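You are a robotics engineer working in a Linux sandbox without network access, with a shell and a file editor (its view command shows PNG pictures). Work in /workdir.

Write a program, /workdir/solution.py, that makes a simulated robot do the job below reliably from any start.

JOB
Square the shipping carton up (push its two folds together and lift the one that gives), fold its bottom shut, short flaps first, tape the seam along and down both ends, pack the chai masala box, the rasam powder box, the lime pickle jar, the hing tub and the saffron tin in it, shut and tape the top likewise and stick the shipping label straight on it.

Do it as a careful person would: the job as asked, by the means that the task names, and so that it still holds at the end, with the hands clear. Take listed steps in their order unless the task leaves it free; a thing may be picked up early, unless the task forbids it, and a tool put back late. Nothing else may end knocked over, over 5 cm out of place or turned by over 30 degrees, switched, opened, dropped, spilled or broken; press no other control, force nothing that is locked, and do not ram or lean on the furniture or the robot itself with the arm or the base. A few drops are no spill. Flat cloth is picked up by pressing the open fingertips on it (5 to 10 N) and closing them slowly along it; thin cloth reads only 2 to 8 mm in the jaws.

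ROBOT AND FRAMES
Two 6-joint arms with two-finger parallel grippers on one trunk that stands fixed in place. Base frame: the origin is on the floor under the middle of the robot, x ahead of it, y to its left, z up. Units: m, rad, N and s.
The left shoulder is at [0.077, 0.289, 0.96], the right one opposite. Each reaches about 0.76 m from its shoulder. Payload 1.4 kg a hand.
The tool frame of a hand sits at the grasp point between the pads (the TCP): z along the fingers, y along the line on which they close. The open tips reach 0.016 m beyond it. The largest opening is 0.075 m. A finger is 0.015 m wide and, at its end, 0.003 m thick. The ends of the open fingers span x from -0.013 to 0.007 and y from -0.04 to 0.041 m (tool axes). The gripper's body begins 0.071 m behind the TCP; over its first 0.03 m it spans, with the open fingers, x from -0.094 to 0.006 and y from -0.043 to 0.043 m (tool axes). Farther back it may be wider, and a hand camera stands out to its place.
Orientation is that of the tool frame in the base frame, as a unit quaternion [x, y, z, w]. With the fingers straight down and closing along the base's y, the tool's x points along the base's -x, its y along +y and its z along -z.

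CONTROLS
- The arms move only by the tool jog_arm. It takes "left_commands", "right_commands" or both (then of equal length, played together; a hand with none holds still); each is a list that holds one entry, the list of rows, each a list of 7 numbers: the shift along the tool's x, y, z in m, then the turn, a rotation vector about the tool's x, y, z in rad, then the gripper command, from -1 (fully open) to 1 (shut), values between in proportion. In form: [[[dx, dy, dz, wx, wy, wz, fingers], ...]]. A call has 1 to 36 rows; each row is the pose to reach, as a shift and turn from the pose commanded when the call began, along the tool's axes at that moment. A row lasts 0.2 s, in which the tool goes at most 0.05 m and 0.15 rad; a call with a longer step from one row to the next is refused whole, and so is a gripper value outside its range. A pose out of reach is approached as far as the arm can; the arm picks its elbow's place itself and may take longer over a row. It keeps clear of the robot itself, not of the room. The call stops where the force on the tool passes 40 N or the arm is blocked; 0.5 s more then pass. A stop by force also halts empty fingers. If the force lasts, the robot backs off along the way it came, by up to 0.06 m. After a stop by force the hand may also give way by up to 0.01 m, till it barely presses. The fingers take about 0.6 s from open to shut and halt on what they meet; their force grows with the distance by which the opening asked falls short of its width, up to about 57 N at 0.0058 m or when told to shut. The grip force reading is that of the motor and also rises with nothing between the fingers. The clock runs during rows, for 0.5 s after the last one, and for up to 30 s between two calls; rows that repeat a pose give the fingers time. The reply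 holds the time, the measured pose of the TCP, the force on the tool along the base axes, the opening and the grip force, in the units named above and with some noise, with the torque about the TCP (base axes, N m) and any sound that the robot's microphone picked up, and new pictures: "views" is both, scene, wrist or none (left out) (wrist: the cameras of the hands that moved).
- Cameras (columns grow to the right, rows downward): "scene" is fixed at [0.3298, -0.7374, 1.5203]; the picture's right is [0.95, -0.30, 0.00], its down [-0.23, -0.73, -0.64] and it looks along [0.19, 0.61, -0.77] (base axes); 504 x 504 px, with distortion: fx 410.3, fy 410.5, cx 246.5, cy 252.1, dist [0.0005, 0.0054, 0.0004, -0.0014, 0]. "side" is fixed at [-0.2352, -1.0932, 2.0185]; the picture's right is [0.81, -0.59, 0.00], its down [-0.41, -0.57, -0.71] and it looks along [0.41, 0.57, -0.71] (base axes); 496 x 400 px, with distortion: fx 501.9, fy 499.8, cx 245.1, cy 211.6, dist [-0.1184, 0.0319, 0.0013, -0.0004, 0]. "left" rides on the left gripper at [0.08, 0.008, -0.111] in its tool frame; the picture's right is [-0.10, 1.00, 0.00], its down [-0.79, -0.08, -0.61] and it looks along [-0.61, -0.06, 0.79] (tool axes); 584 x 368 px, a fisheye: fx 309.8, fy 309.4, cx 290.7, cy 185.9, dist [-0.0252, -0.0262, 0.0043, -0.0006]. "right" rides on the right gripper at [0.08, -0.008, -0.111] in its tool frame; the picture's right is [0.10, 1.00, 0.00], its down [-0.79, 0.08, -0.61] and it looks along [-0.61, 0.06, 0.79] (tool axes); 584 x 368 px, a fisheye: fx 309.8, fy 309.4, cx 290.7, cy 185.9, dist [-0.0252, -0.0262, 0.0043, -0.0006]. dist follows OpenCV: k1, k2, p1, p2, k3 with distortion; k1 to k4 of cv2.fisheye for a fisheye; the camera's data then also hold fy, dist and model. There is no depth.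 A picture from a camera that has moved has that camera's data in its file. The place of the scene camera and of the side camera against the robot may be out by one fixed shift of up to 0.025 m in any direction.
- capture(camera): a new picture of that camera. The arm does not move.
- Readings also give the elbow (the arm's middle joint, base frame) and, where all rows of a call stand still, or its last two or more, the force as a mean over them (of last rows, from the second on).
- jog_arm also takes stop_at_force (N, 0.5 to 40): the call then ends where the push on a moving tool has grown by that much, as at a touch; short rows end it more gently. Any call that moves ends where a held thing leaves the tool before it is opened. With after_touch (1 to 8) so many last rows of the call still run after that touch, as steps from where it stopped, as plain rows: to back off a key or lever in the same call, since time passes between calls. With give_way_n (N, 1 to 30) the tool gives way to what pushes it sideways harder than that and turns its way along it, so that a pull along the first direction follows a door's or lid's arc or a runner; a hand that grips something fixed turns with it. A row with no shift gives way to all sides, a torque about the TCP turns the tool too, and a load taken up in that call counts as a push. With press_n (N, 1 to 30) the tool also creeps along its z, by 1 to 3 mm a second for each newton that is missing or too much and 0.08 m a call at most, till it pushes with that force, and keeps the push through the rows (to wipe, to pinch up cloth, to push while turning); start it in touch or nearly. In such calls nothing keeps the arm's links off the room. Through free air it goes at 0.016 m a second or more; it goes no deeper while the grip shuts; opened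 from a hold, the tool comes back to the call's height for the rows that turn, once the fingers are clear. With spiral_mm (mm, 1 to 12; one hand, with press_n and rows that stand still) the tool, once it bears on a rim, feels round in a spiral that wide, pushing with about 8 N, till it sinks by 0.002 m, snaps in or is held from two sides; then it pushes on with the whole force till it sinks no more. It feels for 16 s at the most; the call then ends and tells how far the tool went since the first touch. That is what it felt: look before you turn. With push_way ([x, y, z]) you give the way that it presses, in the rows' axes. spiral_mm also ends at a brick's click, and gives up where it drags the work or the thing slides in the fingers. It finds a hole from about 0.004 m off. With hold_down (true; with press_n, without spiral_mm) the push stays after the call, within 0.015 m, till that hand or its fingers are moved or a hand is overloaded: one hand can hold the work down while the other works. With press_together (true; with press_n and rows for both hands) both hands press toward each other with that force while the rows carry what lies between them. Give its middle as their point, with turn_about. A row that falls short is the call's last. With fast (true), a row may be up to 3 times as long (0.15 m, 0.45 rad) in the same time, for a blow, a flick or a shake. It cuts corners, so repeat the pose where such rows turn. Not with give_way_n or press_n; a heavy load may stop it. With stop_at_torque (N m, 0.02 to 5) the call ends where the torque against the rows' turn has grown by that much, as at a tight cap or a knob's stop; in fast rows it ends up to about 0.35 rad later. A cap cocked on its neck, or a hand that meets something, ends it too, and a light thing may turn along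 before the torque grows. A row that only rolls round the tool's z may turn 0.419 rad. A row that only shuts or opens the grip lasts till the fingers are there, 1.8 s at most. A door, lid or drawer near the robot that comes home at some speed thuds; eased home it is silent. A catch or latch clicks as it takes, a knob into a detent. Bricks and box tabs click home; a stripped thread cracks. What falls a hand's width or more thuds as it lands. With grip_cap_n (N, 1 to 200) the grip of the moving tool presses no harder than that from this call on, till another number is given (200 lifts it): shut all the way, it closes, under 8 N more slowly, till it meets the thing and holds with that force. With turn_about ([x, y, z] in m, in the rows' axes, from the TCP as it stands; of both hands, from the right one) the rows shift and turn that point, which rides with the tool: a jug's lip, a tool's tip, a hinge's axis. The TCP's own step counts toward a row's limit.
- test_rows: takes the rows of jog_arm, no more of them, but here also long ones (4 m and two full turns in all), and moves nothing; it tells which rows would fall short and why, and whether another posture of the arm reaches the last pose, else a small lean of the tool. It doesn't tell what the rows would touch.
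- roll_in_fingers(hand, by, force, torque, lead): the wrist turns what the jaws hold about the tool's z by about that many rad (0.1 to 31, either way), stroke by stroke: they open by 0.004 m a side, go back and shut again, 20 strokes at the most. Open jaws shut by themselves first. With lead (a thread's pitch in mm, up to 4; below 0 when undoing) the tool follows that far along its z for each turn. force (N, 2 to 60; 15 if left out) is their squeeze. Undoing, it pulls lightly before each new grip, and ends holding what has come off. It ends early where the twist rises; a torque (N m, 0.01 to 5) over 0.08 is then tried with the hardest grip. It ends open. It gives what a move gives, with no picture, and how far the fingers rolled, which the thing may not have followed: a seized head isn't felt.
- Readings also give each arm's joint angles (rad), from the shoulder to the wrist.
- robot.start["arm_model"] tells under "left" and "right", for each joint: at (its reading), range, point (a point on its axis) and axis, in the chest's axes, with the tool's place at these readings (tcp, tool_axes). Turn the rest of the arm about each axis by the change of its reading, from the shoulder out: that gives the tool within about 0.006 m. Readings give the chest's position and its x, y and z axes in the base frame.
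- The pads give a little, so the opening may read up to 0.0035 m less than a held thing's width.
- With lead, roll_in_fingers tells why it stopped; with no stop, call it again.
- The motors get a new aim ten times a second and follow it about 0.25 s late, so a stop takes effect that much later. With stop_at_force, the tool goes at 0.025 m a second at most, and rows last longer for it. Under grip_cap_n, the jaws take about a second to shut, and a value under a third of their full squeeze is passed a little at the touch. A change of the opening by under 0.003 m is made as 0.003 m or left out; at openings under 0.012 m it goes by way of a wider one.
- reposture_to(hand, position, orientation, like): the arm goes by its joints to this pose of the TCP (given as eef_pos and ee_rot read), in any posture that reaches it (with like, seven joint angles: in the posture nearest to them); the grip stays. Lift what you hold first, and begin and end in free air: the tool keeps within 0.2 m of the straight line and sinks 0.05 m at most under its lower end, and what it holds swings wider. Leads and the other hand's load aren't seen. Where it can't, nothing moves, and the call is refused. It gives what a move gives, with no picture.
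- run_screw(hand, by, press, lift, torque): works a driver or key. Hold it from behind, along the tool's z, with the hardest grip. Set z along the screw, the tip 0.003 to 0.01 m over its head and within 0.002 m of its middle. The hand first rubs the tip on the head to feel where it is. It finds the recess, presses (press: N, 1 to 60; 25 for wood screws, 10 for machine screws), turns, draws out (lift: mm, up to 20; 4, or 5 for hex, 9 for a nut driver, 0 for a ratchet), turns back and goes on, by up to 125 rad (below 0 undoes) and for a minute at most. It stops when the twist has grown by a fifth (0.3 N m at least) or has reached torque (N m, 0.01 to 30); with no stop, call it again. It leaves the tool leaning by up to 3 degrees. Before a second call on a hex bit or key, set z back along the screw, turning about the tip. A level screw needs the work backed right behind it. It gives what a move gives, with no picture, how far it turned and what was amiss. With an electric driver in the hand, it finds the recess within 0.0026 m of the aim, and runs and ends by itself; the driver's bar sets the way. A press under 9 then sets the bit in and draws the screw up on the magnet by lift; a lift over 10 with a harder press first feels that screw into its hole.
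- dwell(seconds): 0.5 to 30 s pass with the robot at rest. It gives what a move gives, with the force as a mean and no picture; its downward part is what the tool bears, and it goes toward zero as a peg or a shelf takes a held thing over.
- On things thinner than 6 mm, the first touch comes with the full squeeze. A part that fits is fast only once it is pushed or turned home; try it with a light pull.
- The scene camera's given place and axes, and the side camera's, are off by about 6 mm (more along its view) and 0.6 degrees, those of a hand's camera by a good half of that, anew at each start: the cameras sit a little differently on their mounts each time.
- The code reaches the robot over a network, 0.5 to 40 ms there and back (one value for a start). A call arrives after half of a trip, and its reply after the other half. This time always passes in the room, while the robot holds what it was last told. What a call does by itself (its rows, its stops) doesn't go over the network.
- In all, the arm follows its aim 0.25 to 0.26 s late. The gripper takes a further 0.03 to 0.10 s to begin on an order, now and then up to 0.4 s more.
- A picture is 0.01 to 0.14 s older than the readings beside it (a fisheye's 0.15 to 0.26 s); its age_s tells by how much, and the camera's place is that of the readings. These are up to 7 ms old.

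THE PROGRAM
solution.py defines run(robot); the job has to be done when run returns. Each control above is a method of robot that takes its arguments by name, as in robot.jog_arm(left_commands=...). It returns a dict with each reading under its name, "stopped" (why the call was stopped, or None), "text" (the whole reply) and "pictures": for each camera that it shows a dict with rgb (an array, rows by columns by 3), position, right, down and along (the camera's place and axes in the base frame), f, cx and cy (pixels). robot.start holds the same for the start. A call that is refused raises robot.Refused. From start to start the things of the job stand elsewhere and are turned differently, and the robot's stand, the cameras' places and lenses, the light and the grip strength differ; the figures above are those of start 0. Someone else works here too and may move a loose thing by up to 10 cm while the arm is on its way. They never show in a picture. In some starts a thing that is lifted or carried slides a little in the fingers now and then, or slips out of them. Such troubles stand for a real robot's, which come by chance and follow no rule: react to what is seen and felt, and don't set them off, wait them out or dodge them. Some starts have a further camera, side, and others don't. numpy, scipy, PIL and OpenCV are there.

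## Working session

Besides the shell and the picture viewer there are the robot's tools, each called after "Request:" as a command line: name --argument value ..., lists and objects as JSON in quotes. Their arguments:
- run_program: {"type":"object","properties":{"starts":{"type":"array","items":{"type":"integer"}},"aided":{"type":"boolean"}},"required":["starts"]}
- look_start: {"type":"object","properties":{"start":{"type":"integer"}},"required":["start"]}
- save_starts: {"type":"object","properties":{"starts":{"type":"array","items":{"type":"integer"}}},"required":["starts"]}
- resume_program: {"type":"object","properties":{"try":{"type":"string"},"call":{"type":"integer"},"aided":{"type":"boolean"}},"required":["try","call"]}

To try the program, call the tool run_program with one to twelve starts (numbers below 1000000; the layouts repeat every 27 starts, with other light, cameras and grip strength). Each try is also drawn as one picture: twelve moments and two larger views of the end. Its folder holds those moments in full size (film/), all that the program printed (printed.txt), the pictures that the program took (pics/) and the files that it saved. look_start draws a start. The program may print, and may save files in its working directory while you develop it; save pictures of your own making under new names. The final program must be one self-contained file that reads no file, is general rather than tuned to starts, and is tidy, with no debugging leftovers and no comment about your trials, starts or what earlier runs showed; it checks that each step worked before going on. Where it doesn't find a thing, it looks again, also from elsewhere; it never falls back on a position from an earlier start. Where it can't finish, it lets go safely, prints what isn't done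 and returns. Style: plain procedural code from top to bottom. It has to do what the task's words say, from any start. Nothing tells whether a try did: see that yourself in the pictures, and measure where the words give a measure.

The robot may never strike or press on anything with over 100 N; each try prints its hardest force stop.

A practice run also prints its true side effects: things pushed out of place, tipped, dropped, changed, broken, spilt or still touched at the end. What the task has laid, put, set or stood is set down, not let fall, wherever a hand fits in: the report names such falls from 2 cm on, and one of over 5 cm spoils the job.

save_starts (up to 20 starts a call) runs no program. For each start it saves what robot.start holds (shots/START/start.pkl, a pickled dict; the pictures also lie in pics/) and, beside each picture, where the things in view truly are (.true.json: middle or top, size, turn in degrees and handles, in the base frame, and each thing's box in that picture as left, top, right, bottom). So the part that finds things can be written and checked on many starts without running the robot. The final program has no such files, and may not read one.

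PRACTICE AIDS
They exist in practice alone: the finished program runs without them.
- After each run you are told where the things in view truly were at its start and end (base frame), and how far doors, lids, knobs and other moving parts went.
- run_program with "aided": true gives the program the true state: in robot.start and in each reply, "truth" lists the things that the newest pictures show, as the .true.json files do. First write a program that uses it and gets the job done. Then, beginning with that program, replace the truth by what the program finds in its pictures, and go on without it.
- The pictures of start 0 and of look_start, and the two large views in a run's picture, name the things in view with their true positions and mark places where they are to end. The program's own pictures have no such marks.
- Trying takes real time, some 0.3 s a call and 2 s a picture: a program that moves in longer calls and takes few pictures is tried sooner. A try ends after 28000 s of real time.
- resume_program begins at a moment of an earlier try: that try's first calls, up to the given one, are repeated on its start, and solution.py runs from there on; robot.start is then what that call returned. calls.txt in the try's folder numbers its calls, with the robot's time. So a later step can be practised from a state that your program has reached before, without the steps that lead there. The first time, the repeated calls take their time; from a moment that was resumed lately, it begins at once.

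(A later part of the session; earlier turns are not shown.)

```bash
cd /workdir; ls; ls src tools; wc -l src/*
```

```text
cmd
data
dev
exp1.py
joints.log
old
pics
runs
shots
solution.py
src
start0
tools
v
src:
__pycache__
calib.py
carton.py
erect.py
fold.py
geo.py
handling.py
harness.py
head.txt
job.py
joints.log
motion.py
pack.py
scene.py
seal.py
space.py
things.py
vision.py

tools:
build.py
built.py
crop.py
design.py
drawballs.py
dry.py
earsearch.py
errmodel.py
gunsearch.py
jl.py
last.sh
lg.sh
m.py
mont.py
ortho.py
p.sh
pl.sh
plan.py
plan2.py
pnp.py
pr.sh
s1.py
sub.py
t.py
test_adj.py
test_flat.py
test_things.py
tipsearch.py
up.py
      0 src/__pycache__
     55 src/calib.py
    129 src/carton.py
    205 src/erect.py
    144 src/fold.py
    134 src/geo.py
    211 src/handling.py
     88 src/harness.py
      1 src/head.txt
     47 src/job.py
      0 src/joints.log
    277 src/motion.py
    121 src/pack.py
     62 src/scene.py
    162 src/seal.py
    126 src/space.py
    199 src/things.py
    192 src/vision.py
   2153 total
```

```bash
cd /workdir; cat src/head.txt src/geo.py src/motion.py src/space.py
```

```text
"""Sets up, packs, tapes and labels a shipping carton."""
import math
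import numpy as np
import cv2
from scipy.spatial.transform import Rotation as Rot

np.set_printoptions(precision=4, suppress=True, linewidth=160)
X, Y, Z = np.eye(3)
deg = math.radians


def V(*a):
    return np.array(a, float)


def unit(v):
    v = np.asarray(v, float)
    return v / np.linalg.norm(v)


def turned(v):
    return cv2.Rodrigues(np.asarray(v, float))[0]


def rot(axis, angle):
    return turned(unit(axis) * angle)


def rotvec(R):
    return Rot.from_matrix(R).as_rotvec()


def frame(z, y=None, x=None):
    z = unit(z)
    if y is None:
        y = np.cross(z, x)
    y = unit(y - z * (z @ y))
    return np.column_stack([np.cross(y, z), y, z])


DOWN = frame(-Z, Y)
LIM = np.array([[-2.583, 3.019], [-1.535, 2.059], [0.035, 3.054], [-1.535, 1.535], [0.035, 3.106], [-2.059, 2.059]])


def ik(hand, p, R):
    s = 1.0 if hand == 'right' else -1.0
    w = p + R @ V(-0.044, 0, -0.1663) - V(0.06, -0.3 * s, 0.96)
    a = math.atan2(w[1], w[0])
    L = rot(Z, -a) @ R
    yaw = math.asin(max(-1, min(1, L[1, 2])))
    pitch = math.atan2(-L[2, 2], L[0, 2])
    if pitch < -math.pi / 2:
        pitch += 2 * math.pi
    M = (rot(Y, pitch) @ rot(Z, yaw)).T @ L
    roll = math.atan2(M[2, 1], M[1, 1])
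    r = math.hypot(w[0], w[1]) - 0.02 - 0.074 * math.cos(pitch)
    h = w[2] + 0.074 * math.sin(pitch)
    l1, l2, d = 0.264, 0.25224, math.hypot(r, h)
    c = (d * d - l1 * l1 - l2 * l2) / (2 * l1 * l2)
    e = math.acos(max(-1, min(1, c)))
    q2 = math.atan2(r, h) - math.atan2(l2 * math.sin(e), l1 + l2 * math.cos(e))
    q3 = e + 0.24017
    q4 = pitch - q2 - (q3 - math.pi / 2)
    q = V(s * a, q2, q3, q4, math.pi / 2 - s * yaw, s * roll)
    margin = min((q - LIM[:, 0]).min(), (LIM[:, 1] - q).min(), e if c < 1 else (l1 + l2 - d) * 10)
    return q, margin


def fk(hand, q, jac=False):
    s = 1.0 if hand == 'right' else -1.0
    p, R = V(0.06, -0.3 * s, 0.96), np.eye(3)
    pts, axes = [], []
    for off, ax, a in ((V(0, 0, 0), s * Z, q[0]), (V(0.02, 0, 0), Y, q[1]), (V(0, 0, 0.264), Y, q[2] - math.pi / 2),
                       (V(0.245, 0, 0.06), Y, q[3]), (V(0.074, 0, 0), -s * Z, q[4] - math.pi / 2), (V(0, 0, 0), s * X, q[5])):
        p = p + R @ off
        pts.append(p)
        axes.append(R @ ax)
        R = R @ rot(ax, a)
    p, R = p + R @ V(0.1663, 0, -0.044), R @ np.column_stack([-Z, Y, X])
    if jac:
        return p, R, np.hstack([np.cross(axes, p - np.array(pts)), axes]).T, pts
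    return p, R




def cam_of(pic):
    """Camera record: place, axes (columns right, down, along) and lens."""
    A = np.column_stack([pic['right'], pic['down'], pic['along']]).astype(float)
    u, _, vt = np.linalg.svd(A)
    return dict(p=np.array(pic['position'], float), R=u @ vt, f=V(pic['f'], pic.get('fy', pic['f'])), c=V(pic['cx'], pic['cy']),
                k=np.array(pic.get('dist', [0] * 5), float), fish=pic.get('model') == 'fisheye', rgb=pic.get('rgb'))


def project(cam, P):
    Q = (np.asarray(P, float) - cam['p']) @ cam['R']
    k = cam['k']
    if cam['fish']:
        r = np.hypot(Q[..., 0], Q[..., 1]) + 1e-12
        t = np.arctan2(r, Q[..., 2])
        u = np.minimum(t, 1.45) ** 2
        xy = Q[..., :2] * (t * (1 + u * (k[0] + u * (k[1] + u * (k[2] + u * k[3])))) / r)[..., None]
    else:
        w = np.maximum(Q[..., 2], 1e-3)
        x, y = Q[..., 0] / w, Q[..., 1] / w
        u = np.minimum(x * x + y * y, 1.5)
        g = 1 + u * (k[0] + u * (k[1] + u * k[4]))
        xy = np.stack([x * g + 2 * k[2] * x * y + k[3] * (u + 2 * x * x), y * g + k[2] * (u + 2 * y * y) + 2 * k[3] * x * y], -1)
    return xy * cam['f'] + cam['c']


def rays(cam, px):
    xy = (np.asarray(px, float) - cam['c']) / cam['f']
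    k = cam['k']
    if cam['fish']:
        r = np.hypot(xy[..., 0], xy[..., 1]) + 1e-12
        t = r.copy()
        for _ in range(8):
            u = np.minimum(t, 1.45) ** 2
            t = r / (1 + u * (k[0] + u * (k[1] + u * (k[2] + u * k[3]))))
        d = np.concatenate([xy * (np.sin(t) / r)[..., None], np.cos(t)[..., None]], -1)
    else:
        x, y = xy[..., 0], xy[..., 1]
        for _ in range(8):
            u = x * x + y * y
            g = 1 + u * (k[0] + u * (k[1] + u * k[4]))
            x, y = (xy[..., 0] - 2 * k[2] * x * y - k[3] * (u + 2 * x * x)) / g, (xy[..., 1] - k[2] * (u + 2 * y * y) - 2 * k[3] * x * y) / g
        d = np.stack([x, y, np.ones_like(x)], -1)
        d /= np.linalg.norm(d, axis=-1, keepdims=True)
    return d @ cam['R'].T


def on_plane(cam, px, z):
    d = rays(cam, px)
    return cam['p'] + d * ((z - cam['p'][2]) / d[..., 2])[..., None]
from geo import *
import re
from types import SimpleNamespace

HANDS = ('left', 'right')
SIDE = {'left': 1.0, 'right': -1.0}
SLACK = V(0.0063, 0.004, 0.009, 0.014, 0.015, 0.017)
SLACK_BY_LOAD = V(0, 0.019, 0.006, 0.009, 0.018, 0)
STIFF = V(80, 80, 80, 10, 10, 10)
BACKLASH = V(0.003, 0.0015, 0.0005, 0.0015, 0.003, 0.004)
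# One arm's unknowns: joint offsets (6), sag (4), shift and turn of its root (6), shift and turn of its camera (6).
ARM_MEAN = np.r_[np.zeros(6), 0.008, 0.0, 0.012, 0.012, np.zeros(12)]
ARM_SPREAD = np.r_[0.012, 0.015, 0.02, 0.04, 0.04, 0.03, 0.008, 0.015, 0.01, 0.01, [0.008] * 3, [0.01] * 3, [0.003] * 3, [0.007] * 3]


G = SimpleNamespace()


class Trouble(Exception):
    """A step that could not be done."""


def log(*a):  # dev
    G.__dict__.get('say', print)(*a)  # dev


def begin(robot):
    G.robot, G.r, G.heard = robot, robot.start, ''
    G.cmd, G.q, G.way, G.bias, G.grip, G.arm, G.load, G.mount, G.push, G.point, G.held, G.empty = ({} for _ in range(12))
    G.fixed, G.cast, G.level, G.blocks, G.at = ({} for _ in range(5))
    G.box, G.carried, G.needed = SimpleNamespace(flaps={}), None, np.zeros((0, 4))
    for h in HANDS:
        G.arm[h], G.load[h], G.grip[h], G.way[h] = ARM_MEAN.copy(), None, -1.0, np.zeros(6)
        G.point[h], G.held[h] = Z * 0.016, np.zeros((0, 4))
        cam, (p, R) = cam_of(G.r['pictures'][h]), read_pose(h)
        G.mount[h] = (R.T @ (cam['p'] - p), R.T @ cam['R'])
        resync(h)


def read_pose(h):
    return np.array(G.r[h + '_eef_pos'], float), Rot.from_quat(G.r[h + '_ee_rot']).as_matrix()


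def weight(h, q):
    """Rough torques of the arm's own weight on its joints."""
    p, R, J, _ = fk(h, q, True)
    F = -Z * 11.8
    t = J.T @ np.r_[F, np.cross(R @ V(-0.04, 0, -0.12), F)]
    upper, fore = 0.264 * math.sin(q[1]), 0.176 * math.sin(q[1] + q[2] - 0.24)
    return V(0, (t[1] + 19.1 * upper + 12.8 * fore) / 8, (t[2] + 12.8 * fore) / 4, t[3], t[4], 0)


def unseen(h, q, way, arm):
    """What the joints truly stand beyond their readings: offsets, sag and backlash."""
    return arm[:6] + np.r_[0, arm[6:10], 0] * weight(h, q) - BACKLASH * way


def root(h):
    return V(0.06, 0.3 if h == 'left' else -0.3, 0.96)


def place_of(h, q, arm=None):
    arm = G.arm[h] if arm is None else arm
    p, R = fk(h, q)
    B = turned(arm[13:16])
    return root(h) + B @ (p - root(h)) + arm[10:13], B @ R


def solve(h, p, R):
    B = turned(G.arm[h][13:16])
    return ik(h, root(h) + B.T @ (p - G.arm[h][10:13] - root(h)), B.T @ R)


def joints(h):
    q = ik(h, *read_pose(h))[0]
    return q + unseen(h, q, G.way[h], G.arm[h])


def pose(h):
    return place_of(h, joints(h))


def aim(h):
    return place_of(h, G.q[h])


def resync(h):
    G.cmd[h], G.q[h], G.way[h], G.bias[h], G.push[h] = read_pose(h), joints(h), np.zeros(6), np.zeros(6), np.zeros(3)


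def anchor(h):
    """Makes the robot's commanded pose known again: it becomes the measured one."""
    G.r = G.robot.reposture_to(hand=h, position=G.r[h + '_eef_pos'], orientation=G.r[h + '_ee_rot'], like=G.r[h + '_joint angles'])
    resync(h)


def eye(h, p, R, arm=None):
    """Place and axes of a hand's camera when the tool stands at p, R."""
    arm = G.arm[h] if arm is None else arm
    return p + R @ (G.mount[h][0] + arm[16:19]), R @ turned(arm[19:22]) @ G.mount[h][1]


def view(name):
    """The newest picture of a camera, with its calibrated place."""
    cam = cam_of(G.r['pictures'][name])
    if name in HANDS:
        cam['p'], cam['R'] = eye(name, *pose(name))
        cam['q'], cam['way'] = ik(name, *read_pose(name))[0], G.way[name]
    elif name in G.fixed:
        cam['p'], cam['R'] = G.fixed[name]
    cam['name'] = name
    return cam


def lead(h, q, way, push):
    """How far the joints' aims must lead to overcome friction, to bear the load and to push with the fingertips."""
    p, R, J, _ = fk(h, q, True)
    wrench = np.r_[push, np.cross(R @ G.point[h], push)]
    if G.load[h]:
        F = Z * G.load[h][0] * 9.81
        wrench += np.r_[F, np.cross(R @ G.load[h][1], F)]
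    torque, own = J.T @ wrench, weight(h, q)
    borne = np.abs(own - torque / V(1, 8, 4, 1, 1, 1))
    return torque / STIFF + (SLACK + SLACK_BY_LOAD * borne) * way - V(0, 0.001, 0.001, 0.002, 0, 0) - V(0, 0.003, 0, 0, 0.01, 0) * own


def between(a, b, t):
    return a[0] + (b[0] - a[0]) * t, a[1] @ turned(rotvec(a[1].T @ b[1]) * t)


def span(a, b, step, turn):
    return max(1, math.ceil(np.linalg.norm(b[0] - a[0]) / step - 1e-6), math.ceil(np.linalg.norm(rotvec(a[1].T @ b[1])) / turn - 1e-6))


def go(ways, step=0.035, turn=0.12, **kw):
    """ways: {hand: [(p, R[, grip[, push]]), ...]}; the hands pass their way points together."""
    last = {h: (*aim(h), G.grip[h], G.push[h]) for h in ways}
    track = {h: [] for h in ways}
    for i in range(max(len(w) for w in ways.values())):
        nxt = {}
        for h, w in ways.items():
            e = w[min(i, len(w) - 1)]
            nxt[h] = (*e, *last[h][len(e):])
        n = max(span(last[h], nxt[h], step, turn) for h in ways)
        for h in ways:
            for k in range(1, n + 1):
                q, m = solve(h, *between(last[h], nxt[h], k / n))
                if m < 0.03 and k == n: log('   !! reach', h, i, round(m, 3), q.round(2), nxt[h][0])  # dev
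                track[h].append((q, nxt[h][2], last[h][3] + (nxt[h][3] - last[h][3]) * k / n))
        last = nxt
    return drive(track, **kw)


def drive(track, push=None, **kw):
    """Plays tracks of (joints, grip[, push]), with the aims led by the joints' friction and the sag under load."""
    steps, prev = [], dict(G.cmd)
    way, q0 = dict(G.way), dict(G.q)
    count = len(next(iter(track.values())))
    for i in range(count):
        now = {}
        for h in track:
            q, g, F = (*track[h][i], G.push[h])[:3]
            if push and h in push:
                F = G.push[h] + (push[h] - G.push[h]) * (i + 1) / count
            way[h] = np.clip(way[h] + (q - q0[h]) / 0.004, -1, 1)
            G.bias[h] = G.bias[h] * np.exp(-np.abs(q - q0[h]) / 0.12 - np.abs(q - q0[h]).max() / 0.5)
            q0[h] = q
            qc = q - unseen(h, q, way[h], G.arm[h]) + G.bias[h] + lead(h, q, way[h], F)
            qc = np.clip(qc, LIM[:, 0] + V(0.01, 0.01, 0.26, 0.01, 0.03, 0.01), LIM[:, 1] - V(0.01, 0.01, 0.01, 0.01, 0.03, 0.01))
            now[h] = (fk(h, qc), g, q, way[h], F)
        n = max(span(prev[h], now[h][0], 0.048, 0.145) for h in track)
        for k in range(1, n + 1):
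            steps.append({h: (between(prev[h], now[h][0], k / n), *now[h][1:]) for h in track})
        prev = {h: now[h][0] for h in track}
    views = kw.pop('views', None)
    for i in range(0, len(steps), 36):
        part, args = steps[i:i + 36], {}
        for h in track:
            p0, R0 = G.cmd[h]
            args[h + '_commands'] = [[[*map(float, R0.T @ (s[h][0][0] - p0)), *map(float, rotvec(R0.T @ s[h][0][1])), float(s[h][1])] for s in part]]
        if views and i + 36 >= len(steps):
            args['views'] = views
        G.r = G.robot.jog_arm(**args, **kw)
        G.heard += G.r['text']
        short = re.findall(r'(left|right) hand out of reach[^:]*: row (\d+)', G.r['text'])
        for h in track:
            G.cmd[h], G.grip[h], G.q[h], G.way[h], G.push[h] = part[min([len(part)] + [int(n) for _, n in short]) - 1][h]
        if G.r['stopped'] or 'out of reach' in G.r['text']:
            reply, pressing = G.r, {h: [(G.q[h], G.grip[h], G.push[h])] * 2 for h in HANDS if h not in track and G.push[h].any()}
            for h in HANDS if reply['stopped'] else ():
                resync(h)
            for h, _ in () if reply['stopped'] else short:
                anchor(h)
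            if pressing and reply['stopped']:
                drive(pressing)
            return reply
    return G.r


def together(steps, **kw):
    """Both hands go through steps of {hand: way point}."""
    return go({h: [s[h] for s in steps] for h in HANDS}, **kw)


def settle(*hands, tries=2, tol=0.002):
    """Nudges the joints until the readings agree with the aims."""
    for _ in range(tries):
        track = {}
        for h in hands:
            e = G.q[h] - joints(h)
            a, b = aim(h), pose(h)
            if np.linalg.norm(a[0] - b[0]) < tol and np.abs(e).max() < 0.012:
                continue
            big = np.abs(e) > V(0.0015, 0.0015, 0.002, 0.003, 0.004, 0.008)
            same = big & (np.sign(e) == np.sign(G.way[h]))
            G.bias[h] = np.clip(G.bias[h] + np.where(same, e, 0.5 * e * big), -0.05, 0.05)
            G.way[h] = np.where(big & ~same, np.sign(e), G.way[h])
            track[h] = [(G.q[h], G.grip[h])] * 2
        if not track:
            break
        drive(track)


def move(h, p=None, R=None, g=None, **kw):
    a = aim(h)
    return go({h: [(a[0] if p is None else p, a[1] if R is None else R, G.grip[h] if g is None else g)]}, **kw)


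def shift(h, d, **kw):
    return move(h, aim(h)[0] + np.asarray(d, float), **kw)


def fingers(h, g, **kw):
    return drive({h: [(G.q[h], g)] * 2}, **kw)


def bear(push, rows=3, **kw):
    """Stays in place while the hands' pushes change to {hand: force}."""
    return drive({h: [(G.q[h], G.grip[h])] * rows for h in push}, push, **kw)


def fingertip(h):
    p, R = pose(h)
    return p + R @ G.point[h]


def lag(h):
    return pose(h)[0] - aim(h)[0]


def snap(name):
    G.r = {**G.r, **G.robot.capture(camera=name)}
    return view(name)


def dwell(t):
    G.r = G.robot.dwell(seconds=t)


def lean(heading, tilt, roll=0.0):
    """Tool axes: fingers tilted from straight down toward a heading, then rolled (degrees)."""
    return rot(Z, deg(heading)) @ rot(Y, -deg(tilt)) @ DOWN @ rot(Z, deg(roll))


def heading(h, p):
    return math.degrees(math.atan2(p[1] - (0.3 if h == 'left' else -0.3), p[0] - 0.06))


def tip(p, R, *g):
    return (np.asarray(p, float) - R[:, 2] * 0.016, R, *g)


def swing(goals, grip=None, rate=0.11, hold=0, **kw):
    """Goes by the joints to {hand: (p, R)}."""
    end = {h: solve(h, *g[:2])[0] for h, g in goals.items()}
    n = 1 + int(max(np.abs(end[h] - G.q[h]).max() for h in end) / rate)
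    return drive({h: [(G.q[h] + (end[h] - G.q[h]) * min(1, i / n), G.grip[h] if grip is None else grip) for i in range(1, n + hold + 1)] for h in end}, **kw)
from motion import *

TABLE = 0.74
# Balls (x, y, z, radius in the tool's frame) that make up a finger, and the rest of the hand.
FINGER = np.array([(.003, .001, .012, .004), (-.009, .001, .012, .004), (.002, .003, -.008, .005), (-.018, .003, -.008, .005),
                   (0, .007, -.032, .008), (-.017, .007, -.032, .008), (-.034, .007, -.032, .008),
                   (-.004, .011, -.058, .011), (-.028, .011, -.058, .011), (-.052, .011, -.058, .011), (-.08, .011, -.07, .012)])
PALM = np.array([(x, y, -.09, .02) for x in (-.014, -.044, -.074) for y in (-.026, 0, .026)] +
                [(-.044, 0, -.125, .034), (-.044, 0, -.166, .04), (.02, 0, -.14, .01), (.052, 0, -.128, .01), (.085, 0, -.116, .019)])


def balls(h, q, width=None):
    """Centres and radii of balls that cover an arm and what it holds; the first 22 are the fingers."""
    width = 0.0375 * (1 - G.grip[h]) if width is None else width
    p, R, J, at = fk(h, q, True)
    finger = FINGER + V(0, width / 2, 0, 0)
    hand = np.vstack([finger, finger * V(1, -1, 1, 1), PALM, G.held[h]])
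    up = J[3:, 4] * (1 if h == 'left' else -1)
    arm = [(*(at[4] + up * .05), .035), (*at[3], .042), (*at[2], .052)]
    arm += [(*(at[2] + (at[3] - at[2]) * t), .042) for t in (.2, .4, .6, .8)]
    arm = np.array(arm)
    P = np.vstack([p + hand[:, :3] @ R.T, arm[:, :3]])
    return root(h) + (P - root(h)) @ turned(G.arm[h][13:16]).T + G.arm[h][10:13], np.r_[hand[:, 3], arm[:, 3]]


def whole(h, q, width=None):
    """The same with the upper arm and the arm's foot, as the other arm meets it."""
    P, r = balls(h, q, width)
    at = fk(h, q, True)[3]
    more = [at[1] + (at[2] - at[1]) * t for t in (0, .25, .5, .75)] + [root(h) - Z * .05]
    return np.vstack([P, more]), np.r_[r, [.055] * 5]


def block(centre, yaw, size):
    return np.asarray(centre, float), rot(Z, yaw), np.asarray(size, float) / 2


def gaps(P, r, blocks):
    """Each ball's distance from the nearest block."""
    best = np.full(len(P), 1.0)
    for c, A, half in blocks:
        d = np.abs((P - c) @ A) - half
        best = np.minimum(best, np.linalg.norm(np.maximum(d, 0), axis=1) + np.minimum(d.max(1), 0))
    return best - r


def other(h):
    return HANDS[1 - HANDS.index(h)]


def room(h, q, skip=(), width=None, mate=None):
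    """An arm's distance from the things that are known, and from the other arm's balls."""
    P, r = balls(h, q, width)
    gap = gaps(P, r, [b for name, b in G.blocks.items() if name not in skip]).min()
    if mate is not None:
        gap = min(gap, (np.linalg.norm(P[:, None] - mate[0], axis=2) - r[:, None] - mate[1]).min())
    return gap


def merit(h, poses, touch=(), skip=(), width=None):
    """Above zero if some poses are all in reach and clear, up to 0.025 with ease. The fingers may touch some things; others are skipped."""
    solved = [solve(h, *e[:2]) for e in poses]
    ease = min(0.025, (min(m for q, m in solved) - 0.06) * 0.08)
    for q, _ in solved if ease > 0 else ():
        P, r = balls(h, q, width)
        gap = gaps(P, r, [b for name, b in G.blocks.items() if name not in skip and name not in touch])
        ease = min(ease, gap.min(), gaps(P[22:], r[22:], [G.blocks[name] for name in touch if name in G.blocks]).min())
    return ease


def strides(way, pace):
    out = []
    for a, b in zip(way, way[1:]):
        n = 1 + int(np.abs(b - a).max() / pace)
        out += [a + (b - a) * i / n for i in range(1, n + 1)]
    return out


def route(h, goal, width, mate):
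    """Joint way points to a goal that keep clear of everything; the roomiest that was found."""
    start = G.q[h]
    ends = [(q, room(h, q, (), width, mate)) for q in (start, goal)]

    def lack(way, worst):
        most = 0.0
        steps = strides(way, 0.07)
        for q in steps[1::3] + steps[::3] + steps[2::3]:
            need = min(0.03, *(gap - 0.003 + 0.04 * np.abs(q - e).max() for e, gap in ends))
            most = max(most, need - room(h, q, (), width, mate))
            if most >= worst:
                break
        return most

    best = (lack([start, goal], 9), [start, goal])
    rng = np.random.default_rng(0)
    for i in range(250):
        if best[0] <= 0:
            break
        spread, vias = 0.03 + i * 0.001, []
        for t in ((0.5,), (0.0, 1.0), (0.2, 0.8))[i % 3]:
            p, R = place_of(h, start + (goal - start) * t)
            d = rng.normal(0, spread, 3) * V(0.6, 0.6, 0.7)
            p = p + V(d[0], d[1], abs(d[2]) + spread / 2) - R[:, 2] * spread * rng.random()
            vias += [q for q, m in (solve(h, p, between((p, R), (p, lean(heading(h, p), 45)), k)[1]) for k in (0, 0.15, 0.3, 0.6)) if m > 0.3][:1]
        way = [start, *vias, goal]
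        best = min(best, (lack(way, best[0]), way), key=lambda e: e[0])
    if best[0] > 0: log('   !! route', h, round(best[0], 3), [round(e[1], 3) for e in ends])  # dev
    return best[1]


def travel(goals, grip=None, pace=0.11, hold=1, **kw):
    """Takes the hands by their joints to {hand: (p, R)}, round what is in the way."""
    end = {h: solve(h, *g[:2])[0] for h, g in goals.items()}
    grips = {h: G.grip[h] if grip is None else grip for h in end}
    width = {h: 0.0375 * (1 - min(grips[h], G.grip[h])) for h in end}
    if len(end) == 2:
        ways = {h: strides(route(h, end[h], width[h], None), pace) for h in end}
        n = max(map(len, ways.values()))
        ways = {h: [w[min(i, len(w) - 1)] for i in range(n + hold)] for h, w in ways.items()}
        apart = [room('left', a, G.blocks, width['left'], whole('right', b, width['right'])) for a, b in zip(ways['left'], ways['right'])]
        if min(apart) > min(0.04, apart[0] - 0.005, apart[-1] - 0.005):
            return drive({h: [(q, grips[h]) for q in ways[h]] for h in end}, **kw)
    for h in sorted(end, key=lambda h: -room(h, end[h], G.blocks, width[h], whole(other(h), G.q[other(h)]))):
        way = strides(route(h, end[h], width[h], whole(other(h), G.q[other(h)])), pace)
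        drive({h: [(q, grips[h]) for q in way + way[-1:] * hold]}, **kw)
    return G.r
```

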